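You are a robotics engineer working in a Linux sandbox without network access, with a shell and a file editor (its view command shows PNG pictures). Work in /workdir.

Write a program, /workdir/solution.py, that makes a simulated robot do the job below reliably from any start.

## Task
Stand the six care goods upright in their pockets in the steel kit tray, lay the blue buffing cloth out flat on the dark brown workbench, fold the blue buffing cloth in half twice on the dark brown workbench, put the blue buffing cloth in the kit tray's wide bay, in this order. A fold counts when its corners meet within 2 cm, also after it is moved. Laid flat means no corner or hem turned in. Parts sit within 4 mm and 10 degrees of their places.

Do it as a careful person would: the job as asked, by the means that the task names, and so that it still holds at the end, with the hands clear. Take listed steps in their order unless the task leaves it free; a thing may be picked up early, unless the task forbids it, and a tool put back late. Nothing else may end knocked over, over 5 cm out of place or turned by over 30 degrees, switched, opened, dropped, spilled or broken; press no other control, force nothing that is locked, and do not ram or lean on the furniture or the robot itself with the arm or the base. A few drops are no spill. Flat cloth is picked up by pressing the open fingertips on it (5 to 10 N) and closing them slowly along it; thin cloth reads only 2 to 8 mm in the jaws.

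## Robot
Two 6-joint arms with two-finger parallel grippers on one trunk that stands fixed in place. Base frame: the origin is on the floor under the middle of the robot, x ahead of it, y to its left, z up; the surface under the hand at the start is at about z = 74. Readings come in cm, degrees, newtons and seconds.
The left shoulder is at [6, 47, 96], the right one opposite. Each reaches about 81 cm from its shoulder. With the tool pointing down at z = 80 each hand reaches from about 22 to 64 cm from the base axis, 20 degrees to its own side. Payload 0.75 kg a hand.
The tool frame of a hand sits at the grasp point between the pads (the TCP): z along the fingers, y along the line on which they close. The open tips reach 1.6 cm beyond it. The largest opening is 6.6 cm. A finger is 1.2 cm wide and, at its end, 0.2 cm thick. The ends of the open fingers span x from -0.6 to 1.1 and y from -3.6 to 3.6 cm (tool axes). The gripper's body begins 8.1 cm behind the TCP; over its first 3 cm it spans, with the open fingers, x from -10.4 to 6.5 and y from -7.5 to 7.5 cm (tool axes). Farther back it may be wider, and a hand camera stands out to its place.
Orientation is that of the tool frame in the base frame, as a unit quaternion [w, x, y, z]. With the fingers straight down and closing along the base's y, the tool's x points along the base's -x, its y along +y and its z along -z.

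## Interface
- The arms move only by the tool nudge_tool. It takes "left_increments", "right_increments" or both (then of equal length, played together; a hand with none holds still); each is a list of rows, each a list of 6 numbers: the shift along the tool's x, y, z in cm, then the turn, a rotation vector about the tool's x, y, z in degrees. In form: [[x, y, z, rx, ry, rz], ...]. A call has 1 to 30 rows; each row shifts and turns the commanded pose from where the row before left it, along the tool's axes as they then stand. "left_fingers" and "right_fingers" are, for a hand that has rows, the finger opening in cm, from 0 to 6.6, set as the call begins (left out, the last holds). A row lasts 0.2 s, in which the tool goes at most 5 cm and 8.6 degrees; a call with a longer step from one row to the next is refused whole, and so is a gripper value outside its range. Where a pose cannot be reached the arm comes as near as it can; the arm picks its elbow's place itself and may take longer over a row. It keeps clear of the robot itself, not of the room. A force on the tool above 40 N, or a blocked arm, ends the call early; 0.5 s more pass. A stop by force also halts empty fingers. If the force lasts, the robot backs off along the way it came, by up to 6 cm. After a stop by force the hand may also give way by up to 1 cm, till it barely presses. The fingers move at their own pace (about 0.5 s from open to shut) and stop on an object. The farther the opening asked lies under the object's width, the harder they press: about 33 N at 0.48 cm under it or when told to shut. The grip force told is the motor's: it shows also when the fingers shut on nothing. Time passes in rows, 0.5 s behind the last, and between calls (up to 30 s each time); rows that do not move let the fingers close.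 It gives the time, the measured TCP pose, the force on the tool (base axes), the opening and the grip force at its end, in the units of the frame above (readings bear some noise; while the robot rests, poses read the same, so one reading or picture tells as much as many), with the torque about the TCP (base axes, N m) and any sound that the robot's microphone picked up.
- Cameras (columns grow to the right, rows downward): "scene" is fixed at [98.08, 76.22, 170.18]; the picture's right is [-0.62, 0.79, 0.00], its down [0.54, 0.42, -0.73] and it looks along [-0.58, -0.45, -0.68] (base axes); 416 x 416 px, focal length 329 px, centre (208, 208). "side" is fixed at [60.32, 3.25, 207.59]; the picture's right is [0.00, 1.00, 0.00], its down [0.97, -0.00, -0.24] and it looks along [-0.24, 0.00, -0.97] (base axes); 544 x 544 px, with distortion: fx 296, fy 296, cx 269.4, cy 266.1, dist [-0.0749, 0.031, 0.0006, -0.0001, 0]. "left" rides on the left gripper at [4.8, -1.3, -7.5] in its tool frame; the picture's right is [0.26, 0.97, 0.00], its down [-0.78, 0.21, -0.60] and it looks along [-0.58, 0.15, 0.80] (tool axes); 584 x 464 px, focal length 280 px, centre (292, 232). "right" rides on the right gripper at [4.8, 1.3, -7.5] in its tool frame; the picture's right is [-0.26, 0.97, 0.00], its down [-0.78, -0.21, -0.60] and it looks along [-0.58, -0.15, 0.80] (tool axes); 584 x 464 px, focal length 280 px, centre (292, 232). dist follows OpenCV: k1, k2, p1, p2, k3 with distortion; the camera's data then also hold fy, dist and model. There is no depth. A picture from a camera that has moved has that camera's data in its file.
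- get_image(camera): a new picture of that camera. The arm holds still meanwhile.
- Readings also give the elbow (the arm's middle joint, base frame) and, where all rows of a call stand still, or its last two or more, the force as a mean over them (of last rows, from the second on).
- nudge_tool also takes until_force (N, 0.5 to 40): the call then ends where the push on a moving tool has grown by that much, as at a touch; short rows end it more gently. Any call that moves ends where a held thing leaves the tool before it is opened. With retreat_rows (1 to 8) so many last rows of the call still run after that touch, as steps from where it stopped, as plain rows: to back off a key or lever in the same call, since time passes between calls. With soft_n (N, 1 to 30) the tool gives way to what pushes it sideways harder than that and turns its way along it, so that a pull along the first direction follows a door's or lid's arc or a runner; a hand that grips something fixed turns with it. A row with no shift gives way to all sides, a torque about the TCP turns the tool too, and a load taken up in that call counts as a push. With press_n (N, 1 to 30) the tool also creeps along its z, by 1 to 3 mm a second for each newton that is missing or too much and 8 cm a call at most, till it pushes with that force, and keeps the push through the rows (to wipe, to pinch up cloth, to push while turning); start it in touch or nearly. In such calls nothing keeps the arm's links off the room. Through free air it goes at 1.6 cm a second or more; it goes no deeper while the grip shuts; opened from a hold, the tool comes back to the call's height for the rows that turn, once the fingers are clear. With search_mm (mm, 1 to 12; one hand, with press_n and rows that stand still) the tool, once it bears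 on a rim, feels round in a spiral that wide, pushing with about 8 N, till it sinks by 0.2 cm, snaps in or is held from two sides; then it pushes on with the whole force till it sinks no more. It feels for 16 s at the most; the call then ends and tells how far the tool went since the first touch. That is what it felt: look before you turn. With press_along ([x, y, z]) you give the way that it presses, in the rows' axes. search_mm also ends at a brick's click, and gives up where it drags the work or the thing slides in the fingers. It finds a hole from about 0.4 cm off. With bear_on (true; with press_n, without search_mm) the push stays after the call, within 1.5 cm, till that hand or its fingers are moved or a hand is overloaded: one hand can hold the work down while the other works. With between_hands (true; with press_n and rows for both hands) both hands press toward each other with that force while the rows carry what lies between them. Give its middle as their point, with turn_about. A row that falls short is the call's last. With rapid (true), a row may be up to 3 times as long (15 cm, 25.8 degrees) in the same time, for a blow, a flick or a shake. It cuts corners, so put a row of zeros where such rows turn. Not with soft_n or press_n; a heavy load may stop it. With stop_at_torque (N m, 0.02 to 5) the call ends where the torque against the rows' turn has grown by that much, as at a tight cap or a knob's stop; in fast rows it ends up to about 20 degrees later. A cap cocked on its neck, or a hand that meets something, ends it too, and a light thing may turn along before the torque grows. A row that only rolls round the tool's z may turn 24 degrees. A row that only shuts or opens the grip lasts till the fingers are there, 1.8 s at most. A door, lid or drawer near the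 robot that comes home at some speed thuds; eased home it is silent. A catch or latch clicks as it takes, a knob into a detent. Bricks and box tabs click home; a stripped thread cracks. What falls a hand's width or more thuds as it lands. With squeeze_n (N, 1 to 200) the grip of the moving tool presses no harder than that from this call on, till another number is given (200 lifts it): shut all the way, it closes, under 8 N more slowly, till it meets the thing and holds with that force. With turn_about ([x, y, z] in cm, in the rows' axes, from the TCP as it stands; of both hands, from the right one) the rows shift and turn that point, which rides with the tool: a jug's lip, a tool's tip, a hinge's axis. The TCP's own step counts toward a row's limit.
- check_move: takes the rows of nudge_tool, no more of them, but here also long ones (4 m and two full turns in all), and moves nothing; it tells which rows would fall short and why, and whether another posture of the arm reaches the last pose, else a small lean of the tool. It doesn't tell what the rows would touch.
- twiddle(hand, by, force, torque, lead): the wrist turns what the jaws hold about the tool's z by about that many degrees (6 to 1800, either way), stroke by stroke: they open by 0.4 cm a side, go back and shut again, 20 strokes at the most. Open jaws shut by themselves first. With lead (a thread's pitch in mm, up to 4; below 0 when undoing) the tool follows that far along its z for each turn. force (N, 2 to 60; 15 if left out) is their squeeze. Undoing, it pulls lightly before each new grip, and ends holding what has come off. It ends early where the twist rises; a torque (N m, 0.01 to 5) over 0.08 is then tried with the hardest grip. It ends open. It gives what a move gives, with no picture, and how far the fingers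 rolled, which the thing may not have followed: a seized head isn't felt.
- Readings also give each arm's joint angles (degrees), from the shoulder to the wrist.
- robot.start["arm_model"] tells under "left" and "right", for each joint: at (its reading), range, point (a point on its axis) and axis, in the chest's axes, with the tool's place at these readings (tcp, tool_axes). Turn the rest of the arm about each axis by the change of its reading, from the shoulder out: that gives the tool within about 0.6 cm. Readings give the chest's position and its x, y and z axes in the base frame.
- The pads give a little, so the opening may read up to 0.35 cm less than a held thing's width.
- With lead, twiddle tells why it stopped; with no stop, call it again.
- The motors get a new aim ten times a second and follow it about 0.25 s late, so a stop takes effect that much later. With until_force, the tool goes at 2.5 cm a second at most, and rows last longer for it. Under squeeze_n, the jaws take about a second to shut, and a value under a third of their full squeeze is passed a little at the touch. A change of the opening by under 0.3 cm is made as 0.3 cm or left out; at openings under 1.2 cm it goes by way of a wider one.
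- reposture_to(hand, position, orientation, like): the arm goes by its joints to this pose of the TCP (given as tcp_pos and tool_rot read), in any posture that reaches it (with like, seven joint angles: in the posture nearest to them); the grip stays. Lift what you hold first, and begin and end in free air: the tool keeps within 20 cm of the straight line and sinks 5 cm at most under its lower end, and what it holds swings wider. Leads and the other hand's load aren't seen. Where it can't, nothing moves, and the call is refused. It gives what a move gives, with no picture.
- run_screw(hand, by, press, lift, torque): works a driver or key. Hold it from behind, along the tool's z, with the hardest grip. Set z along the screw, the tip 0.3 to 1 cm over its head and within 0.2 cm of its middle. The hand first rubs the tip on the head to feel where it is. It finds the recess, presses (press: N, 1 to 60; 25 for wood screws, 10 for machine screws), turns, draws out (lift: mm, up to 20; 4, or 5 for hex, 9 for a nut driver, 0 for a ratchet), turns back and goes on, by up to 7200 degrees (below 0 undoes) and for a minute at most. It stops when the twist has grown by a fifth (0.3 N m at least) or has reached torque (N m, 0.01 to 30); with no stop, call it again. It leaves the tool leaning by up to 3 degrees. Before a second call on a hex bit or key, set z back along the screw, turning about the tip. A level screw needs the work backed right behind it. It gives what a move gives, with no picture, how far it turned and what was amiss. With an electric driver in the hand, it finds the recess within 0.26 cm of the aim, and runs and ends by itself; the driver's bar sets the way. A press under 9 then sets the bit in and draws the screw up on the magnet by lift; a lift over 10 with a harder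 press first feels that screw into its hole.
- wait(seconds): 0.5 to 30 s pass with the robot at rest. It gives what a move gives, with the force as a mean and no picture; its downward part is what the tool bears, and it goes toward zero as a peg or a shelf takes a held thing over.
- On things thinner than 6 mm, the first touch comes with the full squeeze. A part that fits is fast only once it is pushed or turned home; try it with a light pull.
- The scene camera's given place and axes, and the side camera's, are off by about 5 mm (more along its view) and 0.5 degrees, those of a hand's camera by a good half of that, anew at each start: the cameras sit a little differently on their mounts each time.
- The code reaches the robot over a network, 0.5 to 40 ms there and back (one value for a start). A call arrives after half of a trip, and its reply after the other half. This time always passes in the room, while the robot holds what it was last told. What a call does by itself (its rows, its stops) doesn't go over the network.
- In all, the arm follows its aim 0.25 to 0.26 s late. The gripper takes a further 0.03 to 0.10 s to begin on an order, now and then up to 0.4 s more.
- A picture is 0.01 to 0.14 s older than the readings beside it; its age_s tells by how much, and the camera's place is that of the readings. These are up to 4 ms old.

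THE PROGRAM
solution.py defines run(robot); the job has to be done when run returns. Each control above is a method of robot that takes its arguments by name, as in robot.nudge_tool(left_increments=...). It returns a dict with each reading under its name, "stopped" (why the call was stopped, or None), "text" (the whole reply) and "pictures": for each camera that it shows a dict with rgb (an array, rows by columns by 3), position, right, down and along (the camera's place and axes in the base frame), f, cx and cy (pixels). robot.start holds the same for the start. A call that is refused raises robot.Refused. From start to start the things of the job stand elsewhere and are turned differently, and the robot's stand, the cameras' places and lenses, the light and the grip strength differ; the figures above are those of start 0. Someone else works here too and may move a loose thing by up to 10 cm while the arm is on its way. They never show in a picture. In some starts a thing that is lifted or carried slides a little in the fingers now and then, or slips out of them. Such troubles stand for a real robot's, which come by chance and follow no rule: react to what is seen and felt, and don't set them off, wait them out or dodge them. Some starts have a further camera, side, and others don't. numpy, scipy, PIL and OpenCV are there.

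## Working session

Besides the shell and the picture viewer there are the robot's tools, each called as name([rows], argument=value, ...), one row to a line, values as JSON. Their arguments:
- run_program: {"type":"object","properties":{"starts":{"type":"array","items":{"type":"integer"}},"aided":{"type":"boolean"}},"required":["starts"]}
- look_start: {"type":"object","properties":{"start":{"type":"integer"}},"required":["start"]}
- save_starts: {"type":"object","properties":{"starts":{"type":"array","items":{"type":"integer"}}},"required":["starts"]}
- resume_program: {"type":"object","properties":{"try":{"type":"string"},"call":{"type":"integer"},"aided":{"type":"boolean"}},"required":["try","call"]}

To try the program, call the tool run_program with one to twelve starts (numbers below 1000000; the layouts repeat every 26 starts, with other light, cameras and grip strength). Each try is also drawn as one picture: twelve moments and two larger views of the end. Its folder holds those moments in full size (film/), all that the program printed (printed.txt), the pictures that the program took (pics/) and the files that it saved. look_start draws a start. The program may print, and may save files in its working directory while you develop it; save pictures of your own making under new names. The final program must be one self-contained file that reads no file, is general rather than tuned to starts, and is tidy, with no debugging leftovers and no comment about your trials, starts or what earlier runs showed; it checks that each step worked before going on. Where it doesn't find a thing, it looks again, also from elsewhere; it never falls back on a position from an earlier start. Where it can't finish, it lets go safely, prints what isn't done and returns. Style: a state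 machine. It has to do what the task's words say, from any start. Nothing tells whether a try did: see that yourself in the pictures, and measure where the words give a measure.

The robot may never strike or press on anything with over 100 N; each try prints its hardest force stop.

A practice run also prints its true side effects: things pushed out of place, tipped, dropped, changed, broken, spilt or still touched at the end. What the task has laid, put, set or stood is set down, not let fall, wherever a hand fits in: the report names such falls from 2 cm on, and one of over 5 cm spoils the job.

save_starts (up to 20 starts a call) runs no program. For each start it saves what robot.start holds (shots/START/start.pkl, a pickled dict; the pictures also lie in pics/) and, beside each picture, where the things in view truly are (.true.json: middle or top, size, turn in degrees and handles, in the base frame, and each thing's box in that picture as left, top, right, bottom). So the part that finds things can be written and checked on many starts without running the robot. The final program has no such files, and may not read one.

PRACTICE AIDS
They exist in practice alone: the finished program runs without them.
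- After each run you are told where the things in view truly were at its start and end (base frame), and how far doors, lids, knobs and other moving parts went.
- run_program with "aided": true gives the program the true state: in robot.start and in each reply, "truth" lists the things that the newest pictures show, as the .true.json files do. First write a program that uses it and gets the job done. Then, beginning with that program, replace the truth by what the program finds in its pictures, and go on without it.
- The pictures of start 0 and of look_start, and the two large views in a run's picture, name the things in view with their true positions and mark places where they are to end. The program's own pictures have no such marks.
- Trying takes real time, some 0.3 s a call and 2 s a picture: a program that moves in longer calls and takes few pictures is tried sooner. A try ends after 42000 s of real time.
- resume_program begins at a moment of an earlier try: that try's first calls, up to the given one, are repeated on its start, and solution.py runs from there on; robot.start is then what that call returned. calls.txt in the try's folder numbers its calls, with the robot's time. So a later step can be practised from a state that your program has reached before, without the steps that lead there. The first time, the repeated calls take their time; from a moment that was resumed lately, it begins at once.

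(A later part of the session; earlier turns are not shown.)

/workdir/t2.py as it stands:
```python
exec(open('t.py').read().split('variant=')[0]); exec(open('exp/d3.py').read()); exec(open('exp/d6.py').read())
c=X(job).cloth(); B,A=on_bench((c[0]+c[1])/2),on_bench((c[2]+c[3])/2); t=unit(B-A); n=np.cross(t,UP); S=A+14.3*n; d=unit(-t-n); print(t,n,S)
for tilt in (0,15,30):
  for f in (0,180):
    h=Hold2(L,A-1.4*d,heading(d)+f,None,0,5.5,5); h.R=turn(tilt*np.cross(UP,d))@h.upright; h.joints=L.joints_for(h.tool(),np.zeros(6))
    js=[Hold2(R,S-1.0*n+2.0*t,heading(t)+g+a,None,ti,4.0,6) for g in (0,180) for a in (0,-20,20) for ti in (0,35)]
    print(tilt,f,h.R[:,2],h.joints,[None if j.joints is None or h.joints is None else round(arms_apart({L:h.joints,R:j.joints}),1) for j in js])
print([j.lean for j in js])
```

```bash
cd /workdir && cat exp/cx.py exp/c1.py exp/d3.py exp/d6.py exp/d8.py exp/h1.py exp/h3.py exp/t2.py
```

```text
# cloth experiment helpers (truth guided)
FINGERTIP = vec(0.35, 0, TIP)
def tip_pose(point, R): return Pose(point - R @ FINGERTIP, R)
def tip(arm): return arm.tool.apply(FINGERTIP)
def gtip(arm): return arm.tool_at(arm.goal).apply(FINGERTIP)
def holding(arm, point, yaw, least=0):
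    out = heading(point - arm.shoulder)
    for lean in np.arange(least, 80, 1.0):
        pose = tip_pose(point, pointing_down(yaw, lean, out))
        reach = pose.apply(arm.model.wrist) - arm.shoulder
        if norm(reach) < 54: break
    return pose
def softness(arm):
    J=arm.model.jacobian(arm.goal)[1][2]
    return float((J**2*vec(0.16,0.16,0.19,0.5,0.5,0.5)).sum()*0.573)
class X:
    def __init__(s,job):
        s.job=job; s.b=job.body; s.L,s.R=job.left,job.right; s.yaw={}
        s.b.picture('side'); t=true('steel kit tray')[0]
        s.T=Pose(job.world.tray.p-vec(*t['centre'][:2],0),np.eye(3)); P('gauge',s.T.p)
    def cloth(s,tag='',cams=('side',)):
        for c in cams: s.b.picture(c)
        t=true('blue')[0]; c=s.T.apply(np.array(t['own_corners']))
        P(tag,'open',t['lies_open'],'top',t['top_z'],c.round(1).tolist(),'sides',[round(norm(c[i]-c[i-1]),1) for i in (1,2,3,0)],'diag',round(norm(c[0]-c[2]),1),round(norm(c[1]-c[3]),1))
        s.t=t; return c
    def pinch_pose(s,arm,point,closing,free=0,quiet=False):
        best=None
        for d in sorted(range(-free,free+1,10),key=abs):
            for side in (90,-90):
                yaw=closing+d+side; out=heading(point-arm.shoulder)
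                for lean in range(0,50,4):
                    lean*=np.sign(np.cos(np.radians(yaw-out)))
                    pose=tip_pose(point,pointing_down(yaw,lean)); q=arm.joints_for(pose,np.zeros(6))
                    if q is not None and q[2]>28 and q[1]<67 and arm.joints_for(pose.shifted(8*UP),q) is not None:
                        cost=abs(lean)+abs(d)/2+abs(wrap(yaw-out))/10
                        if best is None or cost<best[0]: best=(cost,pose,q,yaw,lean)
                        break
        s.yaw[arm]=best[3]
        if not quiet: P('  pinch pose',arm.side,point,'yaw',round(best[3]),'lean',best[4])
        return best[1:3]
    def pinch(s,what,opening=3.5,force=8.0,squeeze=60,look=True):
        """what: {arm:(point,closing,free)}"""
        b=s.b; poses={}
        for arm,(point,closing,free) in what.items():
            pose,q=s.pinch_pose(arm,vec(*point[:2],BENCH),closing,free); poses[arm]=pose
            b.rise(arm,80); b.travel(arm,arm.joints_for(pose.shifted(8*UP),q),81,opening)
        b.move_both({a:[p.shifted(1.5*UP)] for a,p in poses.items()},2.0)
        b.settle(list(poses),0.3)
        soft={a:softness(a) for a in poses}; depth={a:force*soft[a]-0.2 for a in poses}
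        b.move_both({a:[p.shifted(-depth[a]*UP)] for a,p in poses.items()},0.5,free=False)
        for k in range(2):
            if all(abs(a.force[2]-force)<3 for a in poses): break
            P('  adjust',[(a.side,a.force[2],round(soft[a],3),tip(a)[2].round(2)) for a in poses])
            for a in poses: depth[a]+=(force-a.force[2])*soft[a]*0.8*(abs(a.force[2]-force)>2)
            b.move_both({a:[p.shifted(-depth[a]*UP)] for a,p in poses.items()},0.5,free=False)
        for a in poses:
            P('  pressed',a.side,tip(a),a.force)
            if look: b.look(a)
        b.send({a:[[0.0]*6] for a in poses},0.0,squeeze_n=squeeze)
        for a in poses: P('  shut',a.side,tip(a),a.force,a.opening,a.grip)
        b.move_both({a:[p.shifted(2.5*UP)] for a,p in poses.items()},0.8,free=False)
        for a in poses:
            P('  lifted',a.side,tip(a),a.force,a.opening,a.grip)
            if look: b.look(a)
    def go(s,paths,step=3.0,yaws=None,least=0,free=False):
        """paths: {arm:[tip points]}"""
        poses={}
        n=None
        for arm,pts in paths.items():
            pts=[gtip(arm)]+[np.array(p,float) for p in pts]; y0=s.yaw[arm]; y1=(yaws or {}).get(arm,y0); y1=y0+wrap(y1-y0)
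            fine=[a+(b-a)*t for a,b in zip(pts,pts[1:]) for t in ((0.34,0.67,1) if len(pts)<5 else (1,))]
            poses[arm]=[holding(arm,p,y0+(y1-y0)*(i+1)/len(fine),least) for i,p in enumerate(fine)]; s.yaw[arm]=y1
        s.b.move_both(poses,step,free=free)
        P('  at',*[(a.side,tip(a).round(1).tolist(),(tip(a)-gtip(a)).round(1).tolist(),a.force.tolist(),a.opening,a.grip) for a in paths])
    def drop(s,arms,opening=3.0,up=8):
        s.b.fingers(arms,opening)
        s.b.move_both({a:[a.tool_at(a.goal).shifted(up*UP)] for a in arms},2.0,free=False)
    def overview(s,arm,point,d=(34,38,42,46)):
        s.b.rise(arm); s.b.travel(arm,next(arm.viewpoints(vec(*point[:2],BENCH),d)),fingers=OPEN); return s.b.look(arm)
def trial(x,what,opening=4.0,force=8.0,squeeze=60,roll=0.0,steps=None,look=False,tag=''):
    b=x.b; poses={}
    for arm,(point,closing) in what.items():
        pose,q=x.pinch_pose(arm,vec(*point[:2],BENCH),closing,0,quiet=True)
        poses[arm]=tip_pose(vec(*point[:2],BENCH),pose.R@turn((roll,0,0)))
        if norm(arm.tool.p-pose.p)>14 or norm(turn_of(arm.tool.R@pose.R.T))>40: b.travel(arm,arm.joints_for(pose.shifted(5*UP),q),78,opening)
    b.move_both({a:[p.shifted(3*UP),p.shifted(1.0*UP)] for a,p in poses.items()},2.5,fingers=opening)
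    b.move_both({a:[p.shifted(-(force*softness(a)*0.8-0.2)*UP)] for a,p in poses.items()},0.5,free=False)
    info={a:'F %.0f z %.2f roll %.1f M %.2f'%(a.force[2],tip(a)[2],np.degrees(a.tool.R[2,1]),np.array(SPY[0].last[a.side+'_moment'])@a.tool.R[:,0]) for a in poses}
    if look:
        for a in poses: b.look(a)
    t0=SPY[0].clock
    try:
        for o in steps or [0.0]: b.send({a:[[0.0]*6] for a in poses},o,squeeze_n=squeeze)
    except Slip as e: P('slip in closing',str(e)[:60])
    for a in poses: info[a]+=' shut %.2f/%.0f in %.1fs'%(a.opening,a.grip,SPY[0].clock-t0)
    try: b.move_both({a:[p.shifted(2.5*UP)] for a,p in poses.items()},1.0,free=False)
    except Slip as e: P('slip',str(e)[:40])
    for a in poses:
        n=b.look(a).n if look else 0
        P('TRIAL',tag,'o',opening,a.side,info[a],'lifted %.2f/%.0f'%(a.opening,a.grip),n)
    try: b.move_both({a:[p.shifted(0.8*UP)] for a,p in poses.items()},1.5,free=False)
    except Slip as e: P('slip',str(e)[:40])
    b.send({a:[[0.0]*6] for a in poses},opening)
    b.move_both({a:[p.shifted(3*UP)] for a,p in poses.items()},2.5,free=False)
def main(robot):
    job,state=revive(); experiment(job)
def drag_lay(x,yc,w,far,near,h,step=2.0):
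    L,R=x.L,x.R
    x.go({L:[(far,yc+w/2,74+h+3)],R:[(far,yc-w/2,74+h+3)]}); x.b.wait(1.0)
    path=[(far+(near-far)*t,75.2+(h+1.8)*(1-t)) for t in np.linspace(0,1,8)[1:]]
    e=[0]*(len(path)-2)+[0.4,0.8]
    x.go({L:[(a,yc+w/2-k,z) for (a,z),k in zip(path,e)],R:[(a,yc-w/2+k,z) for (a,z),k in zip(path,e)]},step)
def sides(c):
    far=sorted(sorted(c,key=lambda p:-p[0])[:2],key=lambda p:-p[1]); near=sorted(sorted(c,key=lambda p:p[0])[:2],key=lambda p:-p[1])
    v=unit((far[0]-far[1])*vec(1,1,0)); return far,near,np.cross(v,UP),v
def stretch(x,yc,w,z=106,xx=45):
    L,R=x.L,x.R
    for k in range(8):
        x.go({L:[(xx,yc+w/2,z)],R:[(xx,yc-w/2,z)]})
        lag=w-(tip(L)[1]-tip(R)[1])
        if lag>0.7: return w-lag
        w+=1.5
    return w
def arc(a,b,height,end=75.4,n=9):
    return [vec(*(a[:2]+(b[:2]-a[:2])*t),a[2]+(end-a[2])*t+height*np.sin(np.pi*t)**0.8) for t in np.linspace(0,1,n+1)[1:-1]]+[vec(*b[:2],end)]
def watch_drop(x,arms,opening=3.0):
    x.b.fingers(arms,opening)
    for up in (0,2,3,4):
        if up: x.b.move_both({a:[a.tool_at(a.goal).shifted(up*UP)] for a in arms},1.5,free=False)
        for a in arms: x.b.look(a)
        x.cloth('drop+%d'%up)
def first(x):
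    L,R=x.L,x.R
    c=x.cloth('start'); m=x.T.apply(x.t['centre'])
    inside=lambda i,d=1.6: c[i]+d*unit((m-c[i])*vec(1,1,0))
    x.pinch({L:(inside(3),heading(m-c[3])+90,40),R:(inside(1),heading(m-c[1])+90,40)},look=False)
    x.go({L:[gtip(L)+12*UP,(42,10,102)],R:[gtip(R)+12*UP,(42,-20,102)]},yaws={L:-90,R:90})
def variant():
    L=open('/workdir/variants.txt').read().strip().split('\n'); open('/workdir/variants.txt','w').write('\n'.join(L[1:]+L[:1])); P('VARIANT',L[0]); return eval('dict(%s)'%L[0])
def press(x,poses,opening,force=7):
    b=x.b
    for arm,pose in poses.items():
        if norm(arm.tool.p-pose.p)>14 or norm(turn_of(arm.tool.R@pose.R.T))>40:
            b.rise(arm,80); b.travel(arm,arm.joints_for(pose.shifted(6*UP),np.zeros(6)),79,opening)
    b.move_both({a:[p.shifted(3*UP),p.shifted(1.0*UP)] for a,p in poses.items()},2.5,fingers=opening)
    b.settle(list(poses),0.25)
    b.move_both({a:[p.shifted(-(force*softness(a)*0.8-0.2)*UP)] for a,p in poses.items()},0.5,free=False)
    P('  pressed',*[(a.side,tip(a).round(1).tolist(),a.force.tolist()) for a in poses])
def gather(x,shifts,opening,steps=(0.0,),**o):
    """close while shifting"""
    b=x.b; start={a:a.tool_at(a.goal) for a in shifts}; before=opening
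    for s in steps:
        t0=SPY[0].clock; n=max(1,int(round((before-s)/0.8)))
        j={a:a.line([start[a].shifted(sh*(1-s/opening))],1,n) for a,sh in shifts.items()}
        try: b.send({a:a.rows_along(p) for a,p in j.items()},s,**o)
        except Slip as e: P('slip',str(e)[:60])
        P('  closing',s,'%.1fs'%(SPY[0].clock-t0),*[(a.side,a.opening,a.grip,a.force.tolist()) for a in shifts]); before=s
def state_of(x,arms,tag):
    P('  '+tag,*[(a.side,tip(a).round(1).tolist(),a.force.tolist(),a.opening,a.grip) for a in arms])
def cloth_likeness(view):
    tint=view.tint-view.bench_tint.astype(np.float32); blueness=tint[...,1]-tint[...,0]
    return np.clip(np.minimum((blueness+0.3*tint[...,2]-0.42)/0.3,(blueness-0.12)/0.1)+0.5,0,1)
def see_corner(view,guess,out,z=BENCH+0.1,r=5):
    ch=Chart(guess[:2]-r,guess[:2]+r,0.08); px=view.project(ch.points(z))
    m=cv2.morphologyEx(((sample(cloth_likeness(view),px)>0.5)&view.shows(px)).astype(np.uint8),cv2.MORPH_OPEN,np.ones((3,3),np.uint8))
    n,lab,st,_=cv2.connectedComponentsWithStats(m); pts=ch.xy[lab==1+st[1:,4].argmax()]
    return vec(*pts[(pts@out[:2]).argmax()],BENCH)
def peek(x,what,back=4.5,up=5,z=BENCH+0.1):
    """what {arm:(corner,outward,yaw)}"""
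    b=x.b; res={}; poses={}
    for a,(c,out,yaw) in what.items():
        for lean in range(0,50,4):
            pose=tip_pose(vec(*c[:2],BENCH+up)+back*direction(yaw)*(1-lean/60),pointing_down(yaw,lean,heading(c-a.shoulder))); q=a.joints_for(pose,np.zeros(6))
            if q is not None and q[2]>24: break
        b.rise(a,79); b.travel(a,q,78,OPEN)
    for a,(c,out,yaw) in what.items():
        res[a]=see_corner(b.look(a),c,out,z); P('  corner',a.side,res[a],'vs truth',res[a]-c)
    return res
def experiment(job):
    x=X(job); L,R=x.L,x.R
    first(x)
    drag_lay(x,-7,41,58,34,22); x.cloth('laid')
    x.drop([L,R],4.5)
    c=x.cloth('released'); m=x.T.apply(x.t['centre'])
    inside=lambda i,d=2.0: c[i]+d*unit((m-c[i])*vec(1,1,0))
    x.pinch({L:(inside(2),heading(m-c[2])+90,60),R:(inside(1,1.2),heading(m-c[1])+90,40)},look=False)
    x.go({L:[gtip(L)+12*UP,(42,7,106)],R:[gtip(R)+12*UP,(42,-21,106)]},yaws={L:-90,R:90}); x.cloth('up')
    w=stretch(x,-7,31)
    drag_lay(x,-7,w,65,29,28); x.cloth('laid')
    x.drop([L,R],4.5); c=x.cloth('round2')
    far,near,u,v=sides(c); d,e=0.8,2.6
    x.pinch({L:(far[0]-d*u-e*v,heading(v),0),R:(far[1]-d*u+e*v,heading(v),0)},opening=4.0)
    x.go({L:[gtip(L)+12*UP,(55,8,106)],R:[gtip(R)+12*UP,(55,-22,106)]},yaws={L:0,R:0}); x.cloth('up')
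    w=stretch(x,-7,30,xx=55); x.b.look(L); x.b.look(R)
    drag_lay(x,-7,w,65,29,28); x.cloth('laid')
    watch_drop(x,[L,R],4.5)
    x.b.park(L); x.overview(R,(43,-7),(42,46,50)); c=x.cloth('flat'); keep(job,'flat')
np.set_printoptions(legacy='1.25')
BASE='/workdir/runs/035_start1/ck_349.pkl'; CALL=349
def result(x,tag):
    c=x.cloth(tag); P('RESULT',tag,np.sort([norm(c[i]-c[j]) for i in range(4) for j in range(i)]).round(1)); return c
def overview(x,arm,p,d=(26,30)):
    for q in itertools.islice(arm.viewpoints(on_bench(p),d),0,1):
        x.b.travel(arm,q,fingers=OPEN); x.b.look(arm)
class Carry2(Carry):
    """stations: origin xyz, heading of the lay, pitch; holds have .across .depth"""
    def tips(s,st):
        n=direction(st[3]); t=direction(st[3]+90); down=np.cos(np.radians(st[4]))*n-np.sin(np.radians(st[4]))*UP
        return [st[:3]+h.across*t+h.depth*down for h in s.holds]
    def poses(s,st):
        return [reaching(h.arm,tip,about_z(st[3]-s.psi)@h.level) for h,tip in zip(s.holds,s.tips(st))]
    def stages(self, stations, step):
        fine = [stations[0] if self.station is None else self.station]
        for end in stations:
            change = np.abs(end - fine[-1])
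            fine += list(np.linspace(fine[-1], end, int(max(norm(change[:3]), change[3] / 3) / step) + 2)[1:])
        return [self.poses(station) for station in fine[1:]]
def experiment(job):
    x=X(job); L,R=x.L,x.R; b=x.b; w=job.world; w.to_cloth=distance_chart(w.bare&False); H=Hands(b); k=variant()
    for a in (L,R): b.rise(a,82)
    b.send({a:[[0.0]*6] for a in (L,R)},4.0,squeeze_n=200)
    c=x.cloth('half')+vec(0,0.3,0); B,A=on_bench((c[0]+c[3])/2),on_bench((c[1]+c[2])/2); t=unit(B-A); n=np.cross(t,UP); S=A+19*n
    h=Hold(L,A+2*n,-t,0,k.get('roll',10),-90,15); j=Hold(R,S-2*n+2.2*t,-t,35,0,-90,25)
    for q,sg in ((h,1),(j,-1)): q.level=turn(17*np.cross(sg*n,UP))@q.level
    h.across,h.depth,j.across,j.depth=-2,0.4,-17+k.get('slack',0.3),2.2
    C=Carry2([h,j]); C.psi=heading(t); length=29.2; half=length/2
    E=vec(*k.get('E',(29,6)),0); psi=k.get('psi',0); n=direction(psi); low,back,brush,bulge=[k.get(*a) for a in (('low',1.2),('back',0.3),('brush',2.0),('bulge',0.5))]
    at=lambda d,z:vec(*(E+d*n)[:2],BENCH+z,psi,90)
    st=[vec(*(A+t)[:2],BENCH+7,C.psi,45),vec(*(A+8*t)[:2],BENCH+length*0.7,C.psi,70),at(2,length+2.5),at(-2,length+2.5),at(1.5+brush,length-1.5),at(half+2+brush,half-1)]
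    ok=C.passable(w,st); P('passable',ok,h.cost(w),j.cost(w),arms_apart({L:h.joints,R:j.joints}))
    if not ok: return
    H.approach(C.holds)
    for q in C.holds: H.take(q); b.look(q.arm)
    H.carry(C,st[:4]); b.wait(1.0); x.cloth('hang',('side','scene')); P('lag',norm(np.subtract(*C.tips(C.station)))-norm(tip(L)-tip(R)),L.opening,R.opening); b.look(L); b.look(R)
    H.carry(C,st[4:],2.0); c=x.cloth('half way',('side','scene'))+vec(0,0.3,0); b.look(L); b.look(R)
    E2=(c[0]+c[3])/2; far=(C.station[:3]-E2)@n; top=C.station[2]-BENCH; way=[]; side=(C.station[:3]-E2)@direction(psi+90); P('far',far,'side',side)
    for f in np.linspace(0,1,7)[1:]:
        d=(1-f)*(1-bulge)+bulge*(1-np.sin(f*np.pi/2)); z=(1-f)*(1-bulge)+bulge*np.cos(f*np.pi/2)
        way.append(vec(*(E2+(back+d*(far-back))*n+side*(1-f)*direction(psi+90))[:2],BENCH+low+z*(top-low),psi,90*(1-f)))
    H.carry(C,way,1.6); b.settle(C.arms,0.3,2); P('  tips',*[(tip(a)-gtip(a)).round(1).tolist() for a in C.arms]); result(x,'down'); b.look(L); b.look(R)
    C.station=C.station+vec(*(-9.5*direction(psi+90)),0,0); h.across+=9.5; j.across+=9.5
    H.let_go(C,2.0); c=result(x,'two'); b.park(R); overview(x,L,C.station[:3]+n*half/2,(26,30,34)); keep(job,'quarter')
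class Hold2(Hold):
    def __init__(s,arm,point,yaw,level,tilt=0,spread=4.0,force=8,travel=0.0,toward=None,top=0.0):
        s.arm,s.point,s.spread,s.force,s.travel,s.level,s.askew=arm,on_bench(point)+top*UP,spread,force,travel,level,0
        s.upright=pointing_down(yaw); ahead=direction(yaw); s.outward=toward if toward is not None else ahead
        axis=np.cross(ahead*np.sign(ahead@(s.point-arm.shoulder)),UP)
        s.lean=max(tilt,lean_needed(arm,s.point,s.upright,axis,58.0)); s.R=turn(s.lean*axis)@s.upright
        s.lands=s.ends=0; s.joints=arm.joints_for(s.tool(0),np.zeros(6))
    def tool(s,at=0,opening=0):
        edge=vec(0.5*np.sign(-s.R[2,0])*min(1.0,abs(s.R[2,0])/0.15),0,0)
        return Pose(s.point+at*s.outward-s.R@(FINGERTIP+edge)+0.2*UP,s.R)
    def pressing(s,at=0):
        q=s.arm.joints_for(s.tool(at),s.joints); return q-0.46*s.force*JOINT_SOFTNESS*(UP@s.arm.model.jacobian(q)[1][:3])
def take2(b,h,steps):
    arm=h.arm; b.move(arm,[h.tool().shifted(0.9*UP)],2.0,h.spread); b.settle([arm],0.2)
    b.follow({arm:list(np.linspace(arm.goal,h.pressing(),5)[1:])},free=False); P('  pressed',arm.side,(arm.tool.p-h.tool().p).round(1).tolist(),arm.force[2]); b.look(arm); before=h.spread
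    for s in steps:
        b.follow({arm:[h.pressing(h.travel*(1-v/h.spread)) for v in np.linspace(before,s,max(2,int(before-s)+1))[1:]]},s,free=False); before=s
    P('  shut',(arm.tool.p-h.tool().p).round(1).tolist(),arm.opening,arm.grip)
    b.move(arm,[h.tool(h.travel).shifted(2*UP)],1.0,0.0,free=False); P('  lifted',arm.opening,arm.grip)
def holds(w,L,R,A,S,t,n,D):
    d=unit(-t-n); lv=lambda sg,f:turn(17*np.cross(sg*n,UP))@pointing_down(heading(-t)+f)
    hs=[(c,h) for f in (0,180) for ti in (0,15,25) for h in [Hold2(L,A-D*d,heading(d)+f,lv(1,-90),ti,6.6,5)] for c in [h.cost(w)] if c<1e9]
    js=[(c,h) for y in range(0,360,20) for ti in (0,15,25) for h in [Hold2(R,S-2*n+2.2*t,heading(t)+y,lv(-1,-90),ti)] for c in [h.cost(w)] if c<1e9]
    return sorted([(a+g+max(4-ap,0),i,k,h,j) for i,(a,h) in enumerate(hs) for k,(g,j) in enumerate(js) for ap in [arms_apart({L:h.joints,R:j.joints})] if ap>2])
def experiment(job):
    x=X(job); L,R=x.L,x.R; b=x.b; w=job.world; w.to_cloth=distance_chart(w.bare&False); H=Hands(b); k=variant()
    for a in (L,R): b.rise(a,82)
    b.send({a:[[0.0]*6] for a in (L,R)},OPEN,squeeze_n=200)
    c=x.cloth('half')+vec(0,0.3,0); B,A=on_bench((c[0]+c[3])/2),on_bench((c[1]+c[2])/2); t=unit(B-A); n=np.cross(t,UP); S=A+19*n; D=k.get('D',1.6)
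    A=A+vec(0,0.2,0)
    for cost,_,_,h,j in holds(w,L,R,A,S,t,n,D):
        h.across,h.depth,j.across,j.depth=-1.2,1.2,-17+k.get('slack',0.5),2.2
        C=Carry2([h,j]); C.psi=heading(t); length=29.2; half=length/2
        E=vec(*k.get('E',(29,6)),0); psi=k.get('psi',0); nn=direction(psi); low,back,brush,bulge=[k.get(*a) for a in (('low',1.2),('back',0.0),('brush',2.0),('bulge',0.5))]
        at=lambda d,z:vec(*(E+d*nn)[:2],BENCH+z,psi,90)
        st=[vec(*(A+t)[:2],BENCH+7,C.psi,45),vec(*(A+8*t)[:2],BENCH+length*0.7,C.psi,70),at(2,length+2.5),at(-2,length+2.5),at(1.5+brush,length-1.5),at(half+2+brush,half-1)]
        ok=C.passable(w,st); P('passable',ok,round(cost,1),h.lean,j.lean,h.joints.round(),j.joints.round())
        if ok: break
    if OFF: return
    n=nn; H.approach(C.holds)
    take2(b,h,(0.0,)); b.look(L); take2(b,j,(3,2,0))
    H.carry(C,st[:4]); b.wait(1.0); x.cloth('hang',('side','scene')); P('lag',norm(np.subtract(*C.tips(C.station)))-norm(tip(L)-tip(R)),L.opening,R.opening)
    H.carry(C,st[4:],2.0); c=x.cloth('half way',('side','scene'))+vec(0,0.3,0); b.look(L); b.look(R)
    E2=(c[0]+c[3])/2; far=(C.station[:3]-E2)@n; top=C.station[2]-BENCH; way=[]; side=(C.station[:3]-E2)@direction(psi+90); P('far',far,'side',side)
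    for f in np.linspace(0,1,7)[1:]:
        d=(1-f)*(1-bulge)+bulge*(1-np.sin(f*np.pi/2)); z=(1-f)*(1-bulge)+bulge*np.cos(f*np.pi/2)
        way.append(vec(*(E2+(back+d*(far-back))*n+side*(1-f)*direction(psi+90))[:2],BENCH+low+z*(top-low),psi,90*(1-f)))
    H.carry(C,way,1.6); b.settle(C.arms,0.3,2); P('  tips',*[tip(a).round(1).tolist() for a in C.arms]); result(x,'down'); b.look(L)
    C.station=C.station+vec(*(-9.5*direction(psi+90)),0,0); h.across+=9.5; j.across+=9.5
    H.let_go(C,3.0); c=result(x,'two'); b.park(R); overview(x,L,C.station[:3]+n*half/2,(26,30,34)); keep(job,'quarter')
OFF=False
np.set_printoptions(legacy='1.25')
BASE='/workdir/runs/014_start1/ck_277.pkl'; CALL=345
def wide(b,h,o1=2.6,up=0.9,sq=200):
    a=h.arm; still={a:[[0.0]*6]}
    b.move(a,[h.tool().shifted(3*UP),h.tool().shifted(1.2*UP)],2.5,h.spread); b.settle([a],0.2)
    b.follow({a:list(np.linspace(a.goal,h.pressing(),5)[1:])},free=False); F=a.force[2]; before=a.tool.p-h.tool().p
    b.send(still,o1,squeeze_n=200); b.move(a,[h.tool().shifted(up*UP)],1.0,free=False); b.send(still,0.0,squeeze_n=sq)
    shut=a.opening; after=a.tool.p-h.tool().p
    b.move(a,[h.tool().shifted(3*UP)],1.0,0.0,free=False); P('PINCH',h.spread,h.force,'F',F,before.round(1),after.round(1),'shut',shut,'lifted',a.opening,a.grip)
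def path(b,a,R0,points,step=2.5):
    b.move(a,[reaching(a,p,R0) for p in points],step,free=False)
def experiment(job):
    x=X(job); L,R=x.L,x.R; b=x.b; k=variant(); b.park(L)
    c=x.cloth('strip')+vec(0,0.3,0); A,B=on_bench((c[0]+c[1])/2),on_bench((c[2]+c[3])/2); v=unit(B-A); u=np.cross(v,UP)
    M=(A+B)/2-k.get('inset',6)*u+k.get('off',0)*v; h=Hold2(R,M,heading(u),None,0,k.get('o',6.6),k.get('F',6))
    b.rise(R,80); b.travel(R,R.joints_for(h.tool().shifted(5*UP),h.joints),79,h.spread)
    wide(b,h,k.get('o1',2.6),k.get('up',0.9)); b.look(R)
    hang=k.get('hang',18.0); d=-v; S=M+k.get('from',6)*v
    path(b,R,h.upright,[M+10*UP,M+(hang+3)*UP,S+(hang+3)*UP]); b.wait(1.0); c=x.cloth('hang'); P('ALONG z',(c[:,2]-c[:,2].min()).round(1)); b.look(R)
    drop=k.get('drop',0); run=k.get('run',20); low=k.get('low',1.2)
    path(b,R,h.upright,[S+(hang-drop)*UP+0.7*d],1.5)
    path(b,R,h.upright,[S+f*run*d+((1-f)*(hang-drop)+f*low)*UP for f in (0.25,0.5,0.75,1)],1.8); result(x,'down')
    b.send({R:[[0.0]*6]},3.0,squeeze_n=200); E=S+run*d; path(b,R,h.upright,[E+4*UP+d,E+12*UP+2*d],1.5); c=result(x,'two'); P('ALONG',((c-c.mean(0))@v).round(1),'ACROSS',((c-c.mean(0))@u).round(1)); overview(x,R,E-9*d,(26,30,34)); keep(job,'quarter')
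BASE='/workdir/runs/014_start1/ck_277.pkl'; CALL=317
def fold_one(x,k):
    L,R=x.L,x.R; b=x.b; w=x.job.world; w.to_cloth=distance_chart(w.bare&False); H=Hands(b)
    c=x.cloth('flat')+vec(0,0.3,0); A,B=on_bench((c[0]+c[1])/2),on_bench((c[2]+c[3])/2); v=unit(B-A); u=np.cross(v,UP)
    C=Carry([Hold(L,B-2*v,u,0,0,-90),Hold(R,A+2*v,u,0,0,90)]); H.approach(C.holds)
    for h in C.holds: H.take(h)
    m=C.middle; at=lambda xx,z:vec(xx,m[1],BENCH+z,-heading(u),C.span)
    H.carry(C,[vec(m[0],m[1],BENCH+3,0,C.span),at(m[0],17),at(28,17)]); b.wait(1.0); x.cloth('hang')
    H.carry(C,[at(28+22*f,1.2+(14.5-1.2)*(1-f**1.3)) for f in (0.1,0.25,0.5,0.75,1)],2.0); x.cloth('down'); H.let_go(C); result(x,'one')
    overview(x,R,vec(42,m[1],0),(30,34)); b.park(L); keep(x.job,'strip')
def experiment(job):
    x=X(job); fold_one(x,{})
BASE='/workdir/runs/089_start1/ck_347.pkl'; CALL=347
def rolled(R0,d,r): return turn(r*np.cross(UP,d))@R0
def lower_tip(p,R,o):
    return Pose(p-R@(FINGERTIP+vec(0,-np.sign(R[2,1])*o/2,0)),R)
def rel(x,tag,O,v,u):
    c=x.cloth(tag); P('ALONG',tag,((c-O)@v).round(1),'across',((c-O)@u).round(1),'z',(c[:,2]-BENCH).round(1),'top',x.t['top_z']); return c
def face_grip(x,a,hem,v,u,k):
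    b=x.b; still={a:[[0.0]*6]}; d=-v
    h=Hold2(a,hem+k.get('inside',1.3)*v,heading(v),None,0,6.6,k.get('F',5))
    b.rise(a,80); b.travel(a,a.joints_for(h.tool().shifted(4*UP),h.joints),78,6.6)
    b.move(a,[h.tool().shifted(1.2*UP)],2.5); b.settle([a],0.2)
    for i,o1 in enumerate(k.get('os',(3.3,))):
        if i: b.send(still,6.6)
        b.follow({a:list(np.linspace(a.goal,h.pressing(),5)[1:])},free=False); b.send(still,o1,squeeze_n=200); rel(x,'stroke',hem,v,u)
        b.move(a,[h.tool().shifted(1.0*UP)],1.0,o1+0.5,free=False)
    b.move(a,[tips_at(hem-3*v+3*UP,pointing_down(heading(v),25))],2.0,6.6,free=False); b.look(a); rel(x,'arch',hem,v,u)
    R0=pointing_down(heading(v)-90); R1=rolled(R0,d,k.get('roll',50)); o=k.get('o',4.0); deep=k.get('deep',2.0); up=k.get('up',0.9)
    b.move(a,[tips_at(hem-3*v+5*UP,R0),lower_tip(hem-2*v+1.5*UP,R1,o),lower_tip(hem-1.5*v+0.5*UP,R1,o)],2.5,o); b.settle([a],0.2); z0=k.get('z0',-0.1)
    b.move(a,[lower_tip(hem-1*v+z0*UP,R1,o),lower_tip(hem+0.8*v+z0*UP,R1,o),lower_tip(hem+deep*v+up*UP,R1,o)],0.6,free=False); b.look(a); rel(x,'in',hem,v,u)
    b.follow({a:a.line([lower_tip(hem+deep*v+(up+0.3)*UP,R1,0)],1,3)},0.0,free=False); rel(x,'shut %.2f'%a.opening,hem,v,u)
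    return R0
def experiment(job):
    x=X(job); L,R=x.L,x.R; b=x.b; k=variant(); still={R:[[0.0]*6]}
    c=x.cloth('strip')+vec(0,0.3,0); A,B=on_bench((c[0]+c[1])/2),on_bench((c[2]+c[3])/2); v=unit(B-A); u=-np.cross(v,UP); inset=k.get('inset',7.5); hem=A-inset*u; deep=k.get('deep',2.0)
    R0=face_grip(x,R,hem,v,u,k); pose=lambda p,r:reaching(R,p,rolled(R0,-v,r))
    G=hem-k.get('drag',26)*v+3*u; b.move(R,[pose(hem+4*UP,50),pose(G+8*UP,45)],2.5,free=False)
    c=rel(x,'dragged',tip(R),v,u)+vec(0,0.3,0); B=on_bench((c[2]+c[3])/2); v2=unit(B-on_bench(tip(R)+inset*u)); u2=-np.cross(v2,UP); T=B-inset*u2; F=T-19.35*v2; r=19.35-deep-k.get('slack',1.4); end=k.get('end',-45)
    if k.get('stop'): return
    sw=k.get('swing',0); ac=k.get('across',0)
    way=[pose(F+r*(-np.cos(t)*v2+np.sin(t)*UP)+0.3*UP+u2*(ac+sw)*min(1,np.degrees(t)/130),np.clip(90-k.get('lead',0)-np.degrees(t),end,45)) for t in np.radians(np.linspace(35,160,11))]
    way+=[pose(F+(r-0.3)*v2+3.0*UP+u2*(ac+0.8*sw),end),pose(F+r*v2+k.get('low',1.8)*UP+u2*ac,end)]
    b.move(R,way[:5],2.0,free=False); b.look(R); rel(x,'mid',T,v2,u2); b.move(R,way[5:],2.0,free=False); rel(x,'down',T,v2,u2); b.look(R)
    b.follow({R:R.line([way[-1].shifted(0.5*UP)],1,2)},2.0,free=False); b.move(R,[pose(T+0.5*v2+2.5*UP,end),pose(T+1*v2+10*UP,0)],1.5,free=False)
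    rel(x,'free',T,v2,u2); result(x,'two'); overview(x,R,T-9*v,(26,30,34)); keep(job,'quarter')
BASE='/workdir/runs/107_start1/ck_379.pkl'; CALL=379
def face4(x,a,hem,v,u,k):
    b=x.b; d=-v; taker=a; a=x.R; still={a:[[0.0]*6]}
    h=Hold2(a,hem+k.get('inside',1.8)*v,heading(v),None,0,6.6,k.get('F',6)); P('lean',h.lean)
    b.rise(a,80); b.travel(a,a.joints_for(h.tool().shifted(4*UP),h.joints),78,6.6)
    b.move(a,[h.tool().shifted(1.8*UP)],2.5); b.settle([a],0.2)
    for i,o1 in enumerate(k.get('os',(3.3,))):
        if i: b.send(still,6.6)
        b.follow({a:list(np.linspace(a.goal,h.pressing(),5)[1:])},free=False); b.send(still,o1,squeeze_n=200); rel(x,'stroke F%.0f'%a.force[2],hem,v,u)
        b.move(a,[h.tool().shifted(1.5*UP)],1.0,o1+0.5,free=False)
    b.move(a,[tips_at(hem-3*v+3*UP,pointing_down(heading(v),0))],2.0,6.6,free=False); b.look(a); b.park(a); rel(x,'arch',hem,v,u); a=taker
    d=about_z(k.get('yaw',22))@d; R0=pointing_down(heading(-d)+k.get('face',90)); R1=rolled(R0,d,k.get('roll',50)); o=k.get('o',4.5); deep=k.get('deep',2.2); up=k.get('up',0.9); side=k.get('slide',0)*u
    b.travel(a,a.joints_for(lower_tip(hem-4*v+6*UP,R1,o),np.zeros(6)),78,o); b.move(a,[lower_tip(hem-2.5*v+1.5*UP,R1,o),lower_tip(hem-2*v+0.5*UP,R1,o)],2.5,o); b.settle([a],0.2); z0=k.get('z0',-0.1)
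    b.move(a,[lower_tip(hem-1.3*v+z0*UP,R1,o),lower_tip(hem+0.8*v+z0*UP,R1,o),lower_tip(hem+1.5*v+0.2*UP+0.7*side,R1,o),lower_tip(hem+deep*v+up*UP+side,R1,o)],0.6,free=False); b.look(a); rel(x,'in',hem,v,u)
    b.follow({a:a.line([lower_tip(hem+deep*v+(up+0.3)*UP+side,R1,0)],1,3)},0.0,free=False); rel(x,'shut %.2f'%a.opening,hem,v,u)
    return R0
def experiment(job):
    x=X(job); L,R=x.L,x.R; b=x.b; k=variant(); w=job.world
    c=x.cloth('quarter')+vec(0,0.3,0); C=on_bench(c.mean(0)); v=direction(-91); u=direction(179); inset=k.get('inset',5); hem=C-inset*u
    R0=face4(x,L,hem,v,u,k); inset-=k.get('slide',0)
    T=w.tray; sg=k.get('sg',1); v2=sg*T.R[:,1]; bay=T.apply(vec(3.5,0,0)); bay[2]=FLOOR; spin=wrap(heading(v2)-heading(v)); u2=about_z(spin)@u
    E=bay-(9.7-2.2-k.get('short',1.0))*v2+(7.3-inset+k.get('ac',-1))*u2; d2=unit(v2-k.get('skew',0.25)*u2)
    H=k.get('H',18.0); run=k.get('run',17); end=k.get('end',0)
    pose=lambda p,f,r:reaching(L,p,about_z(f*spin)@rolled(R0,-about_z(k.get('yaw',22))@v,r))
    b.move(L,[pose(hem+5*UP,0,50),pose(hem+14*UP-2*v,0,45),pose(hem+24*UP-2*v,0,35)],2.5,free=False)
    S=E+run*d2
    b.move(L,[pose(hem+(S-hem)*f+26*UP,f,35*(1-f)) for f in (0.25,0.5,0.75,1)],2.5,free=False); b.wait(1.0); b.picture('scene'); result(x,'hang')
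    way=[pose(S+(H+2)*UP,1,0)]+[pose(S-f*run*d2+(1.5+(H-1.5)*(1-f**k.get('p',1.3)))*UP,1,end*f) for f in (0.1,0.25,0.5,0.75,0.9,1)]
    b.move(L,way[:4],2.0,free=False); b.move(L,way[4:],2.0,free=False); rel(x,'down',E,v2,u2); b.look(L)
    b.follow({L:L.line([way[-1].shifted(0.5*UP)],1,2)},2.0,free=False); b.move(L,[pose(E-1.5*v2+3.5*UP,1,end),pose(E-2*v2+12*UP,1,0)],1.5,free=False); rel(x,'free',E,v2,u2); result(x,'two'); overview(x,L,bay,(26,30,34))
```

```bash
cd /workdir; cat dry.py off.py multi.sh look.sh show.sh
```

```text
# dry run of an experiment build: exact arms, frozen truth
import sys,os,pickle,types,traceback,shutil
os.makedirs('/tmp/dry',exist_ok=True); src=open('/workdir/solution.py').read(); os.chdir('/tmp/dry')
saved=open('/workdir/variants.txt').read()
exec(compile(src,'/workdir/solution.py','exec'))
log=pickle.load(open(os.path.dirname(BASE)+'/log.pkl','rb'))['log']
truth={}
for l in log:
    for t in l['truth'] or []: truth[t['name']]=t
class Fake: start={}; Refused=KeyError
spy=Spy(Fake()); spy.truth=list(truth.values())
def send(self,rows,fingers=None,**o):
    for a in rows:
        a.q=a.goal.copy()
        if fingers is not None: a.opening=max(fingers,0.3)
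Body.send=send; Body.picture=lambda s,c:None; Body.look=lambda s,a:None; Body.wait=lambda s,t:None; Arm.learn_give=lambda s,m:None; keep=lambda *a:None
for _ in saved.strip().split('\n'):
    with open(BASE,'rb') as fh: pickle.load(fh); job=Loader(fh).load()
    try: experiment(job); print('ok')
    except Exception as e: print([(f.lineno,f.line[:110]) for f in traceback.extract_tb(e.__traceback__)[1:-1]],repr(e))
open('/workdir/variants.txt','w').write(saved)
# offline harness: load a job checkpoint with the current sources
import sys,pickle,glob,os,time
for _f in sorted(glob.glob('/workdir/src/[a-z]_*.py')): exec(compile(open(_f).read(),_f,'exec'))
np.set_printoptions(linewidth=200,suppress=True,precision=2,legacy='1.25')
QUIET=[True]
def P(*a):
    if not QUIET[0]: print(*a)
class Loader(pickle.Unpickler):
    def persistent_load(s,p): return globals()[p[1]] if p[0]=='cls' else None if p[0]=='robot' else KINDS[p[1]]
def job_of(f):
    if isinstance(f,int): f=glob.glob('/workdir/runs/014_start%d/ck_*.pkl'%f)[0]
    with open(f,'rb') as fh: pickle.load(fh); job=Loader(fh).load()
    job.world.to_cloth=distance_chart(job.world.bare&False)
    return job
def save(f,rgb): cv2.imwrite('v/'+f,np.ascontiguousarray(rgb[:,:,::-1]),[cv2.IMWRITE_JPEG_QUALITY,92])
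#!/bin/bash
# multi.sh n cols scale runs... : key lines and the last n pictures of each run
n=$1; c=$2; s=$3; shift 3; F=""
for r in "$@"; do d=$(ls -d runs/${r}_start*); echo "== $r"; grep -E "${G:-VARIANT|ALONG|PINCH shut|RESULT two|Error|Trouble|Slip|STOPPED}" $d/out.txt | sed 's/^\[[0-9]* [0-9]*s\] //' | cut -c1-${W:-130}; F="$F $(ls $d/pics/*.png | grep -v side | sort -t/ -k4 -V | tail -$n)"; done
python3 mont.py v/a.jpg $c $s $F
#!/bin/bash
# look.sh run n cols scale : key log lines + last n pictures of all cameras but side
d=$(ls -d runs/${1}_start*); grep -E "${G:-VARIANT|RESULT|ALONG| open [0-9]|Error|Trouble|Slip|STOPPED|lifted|PINCH}" $d/out.txt | sed 's/ sides.*//' | cut -c1-170
python3 mont.py v/a.jpg ${3:-3} ${4:-0.6} $(ls $d/pics/*.png | grep -v side | sort -t/ -k4 -V | tail -${2:-6})
#!/bin/bash
# show.sh cols scale run... : logs + hand pictures
c=$1; s=$2; shift; shift; fs=""
for r in "$@"; do d=$(ls -d runs/${r}_start*); tail -n +3 $d/out.txt | sed 's/ sides.*//' | grep -v '^\[.*\] real' | cut -c1-200; fs="$fs $(ls $d/pics/*_left.png $d/pics/*_right.png 2>/dev/null | sort -t/ -k4 -V | tail -${N:-99})"; done
python3 mont.py v/a.jpg $c $s $fs
```

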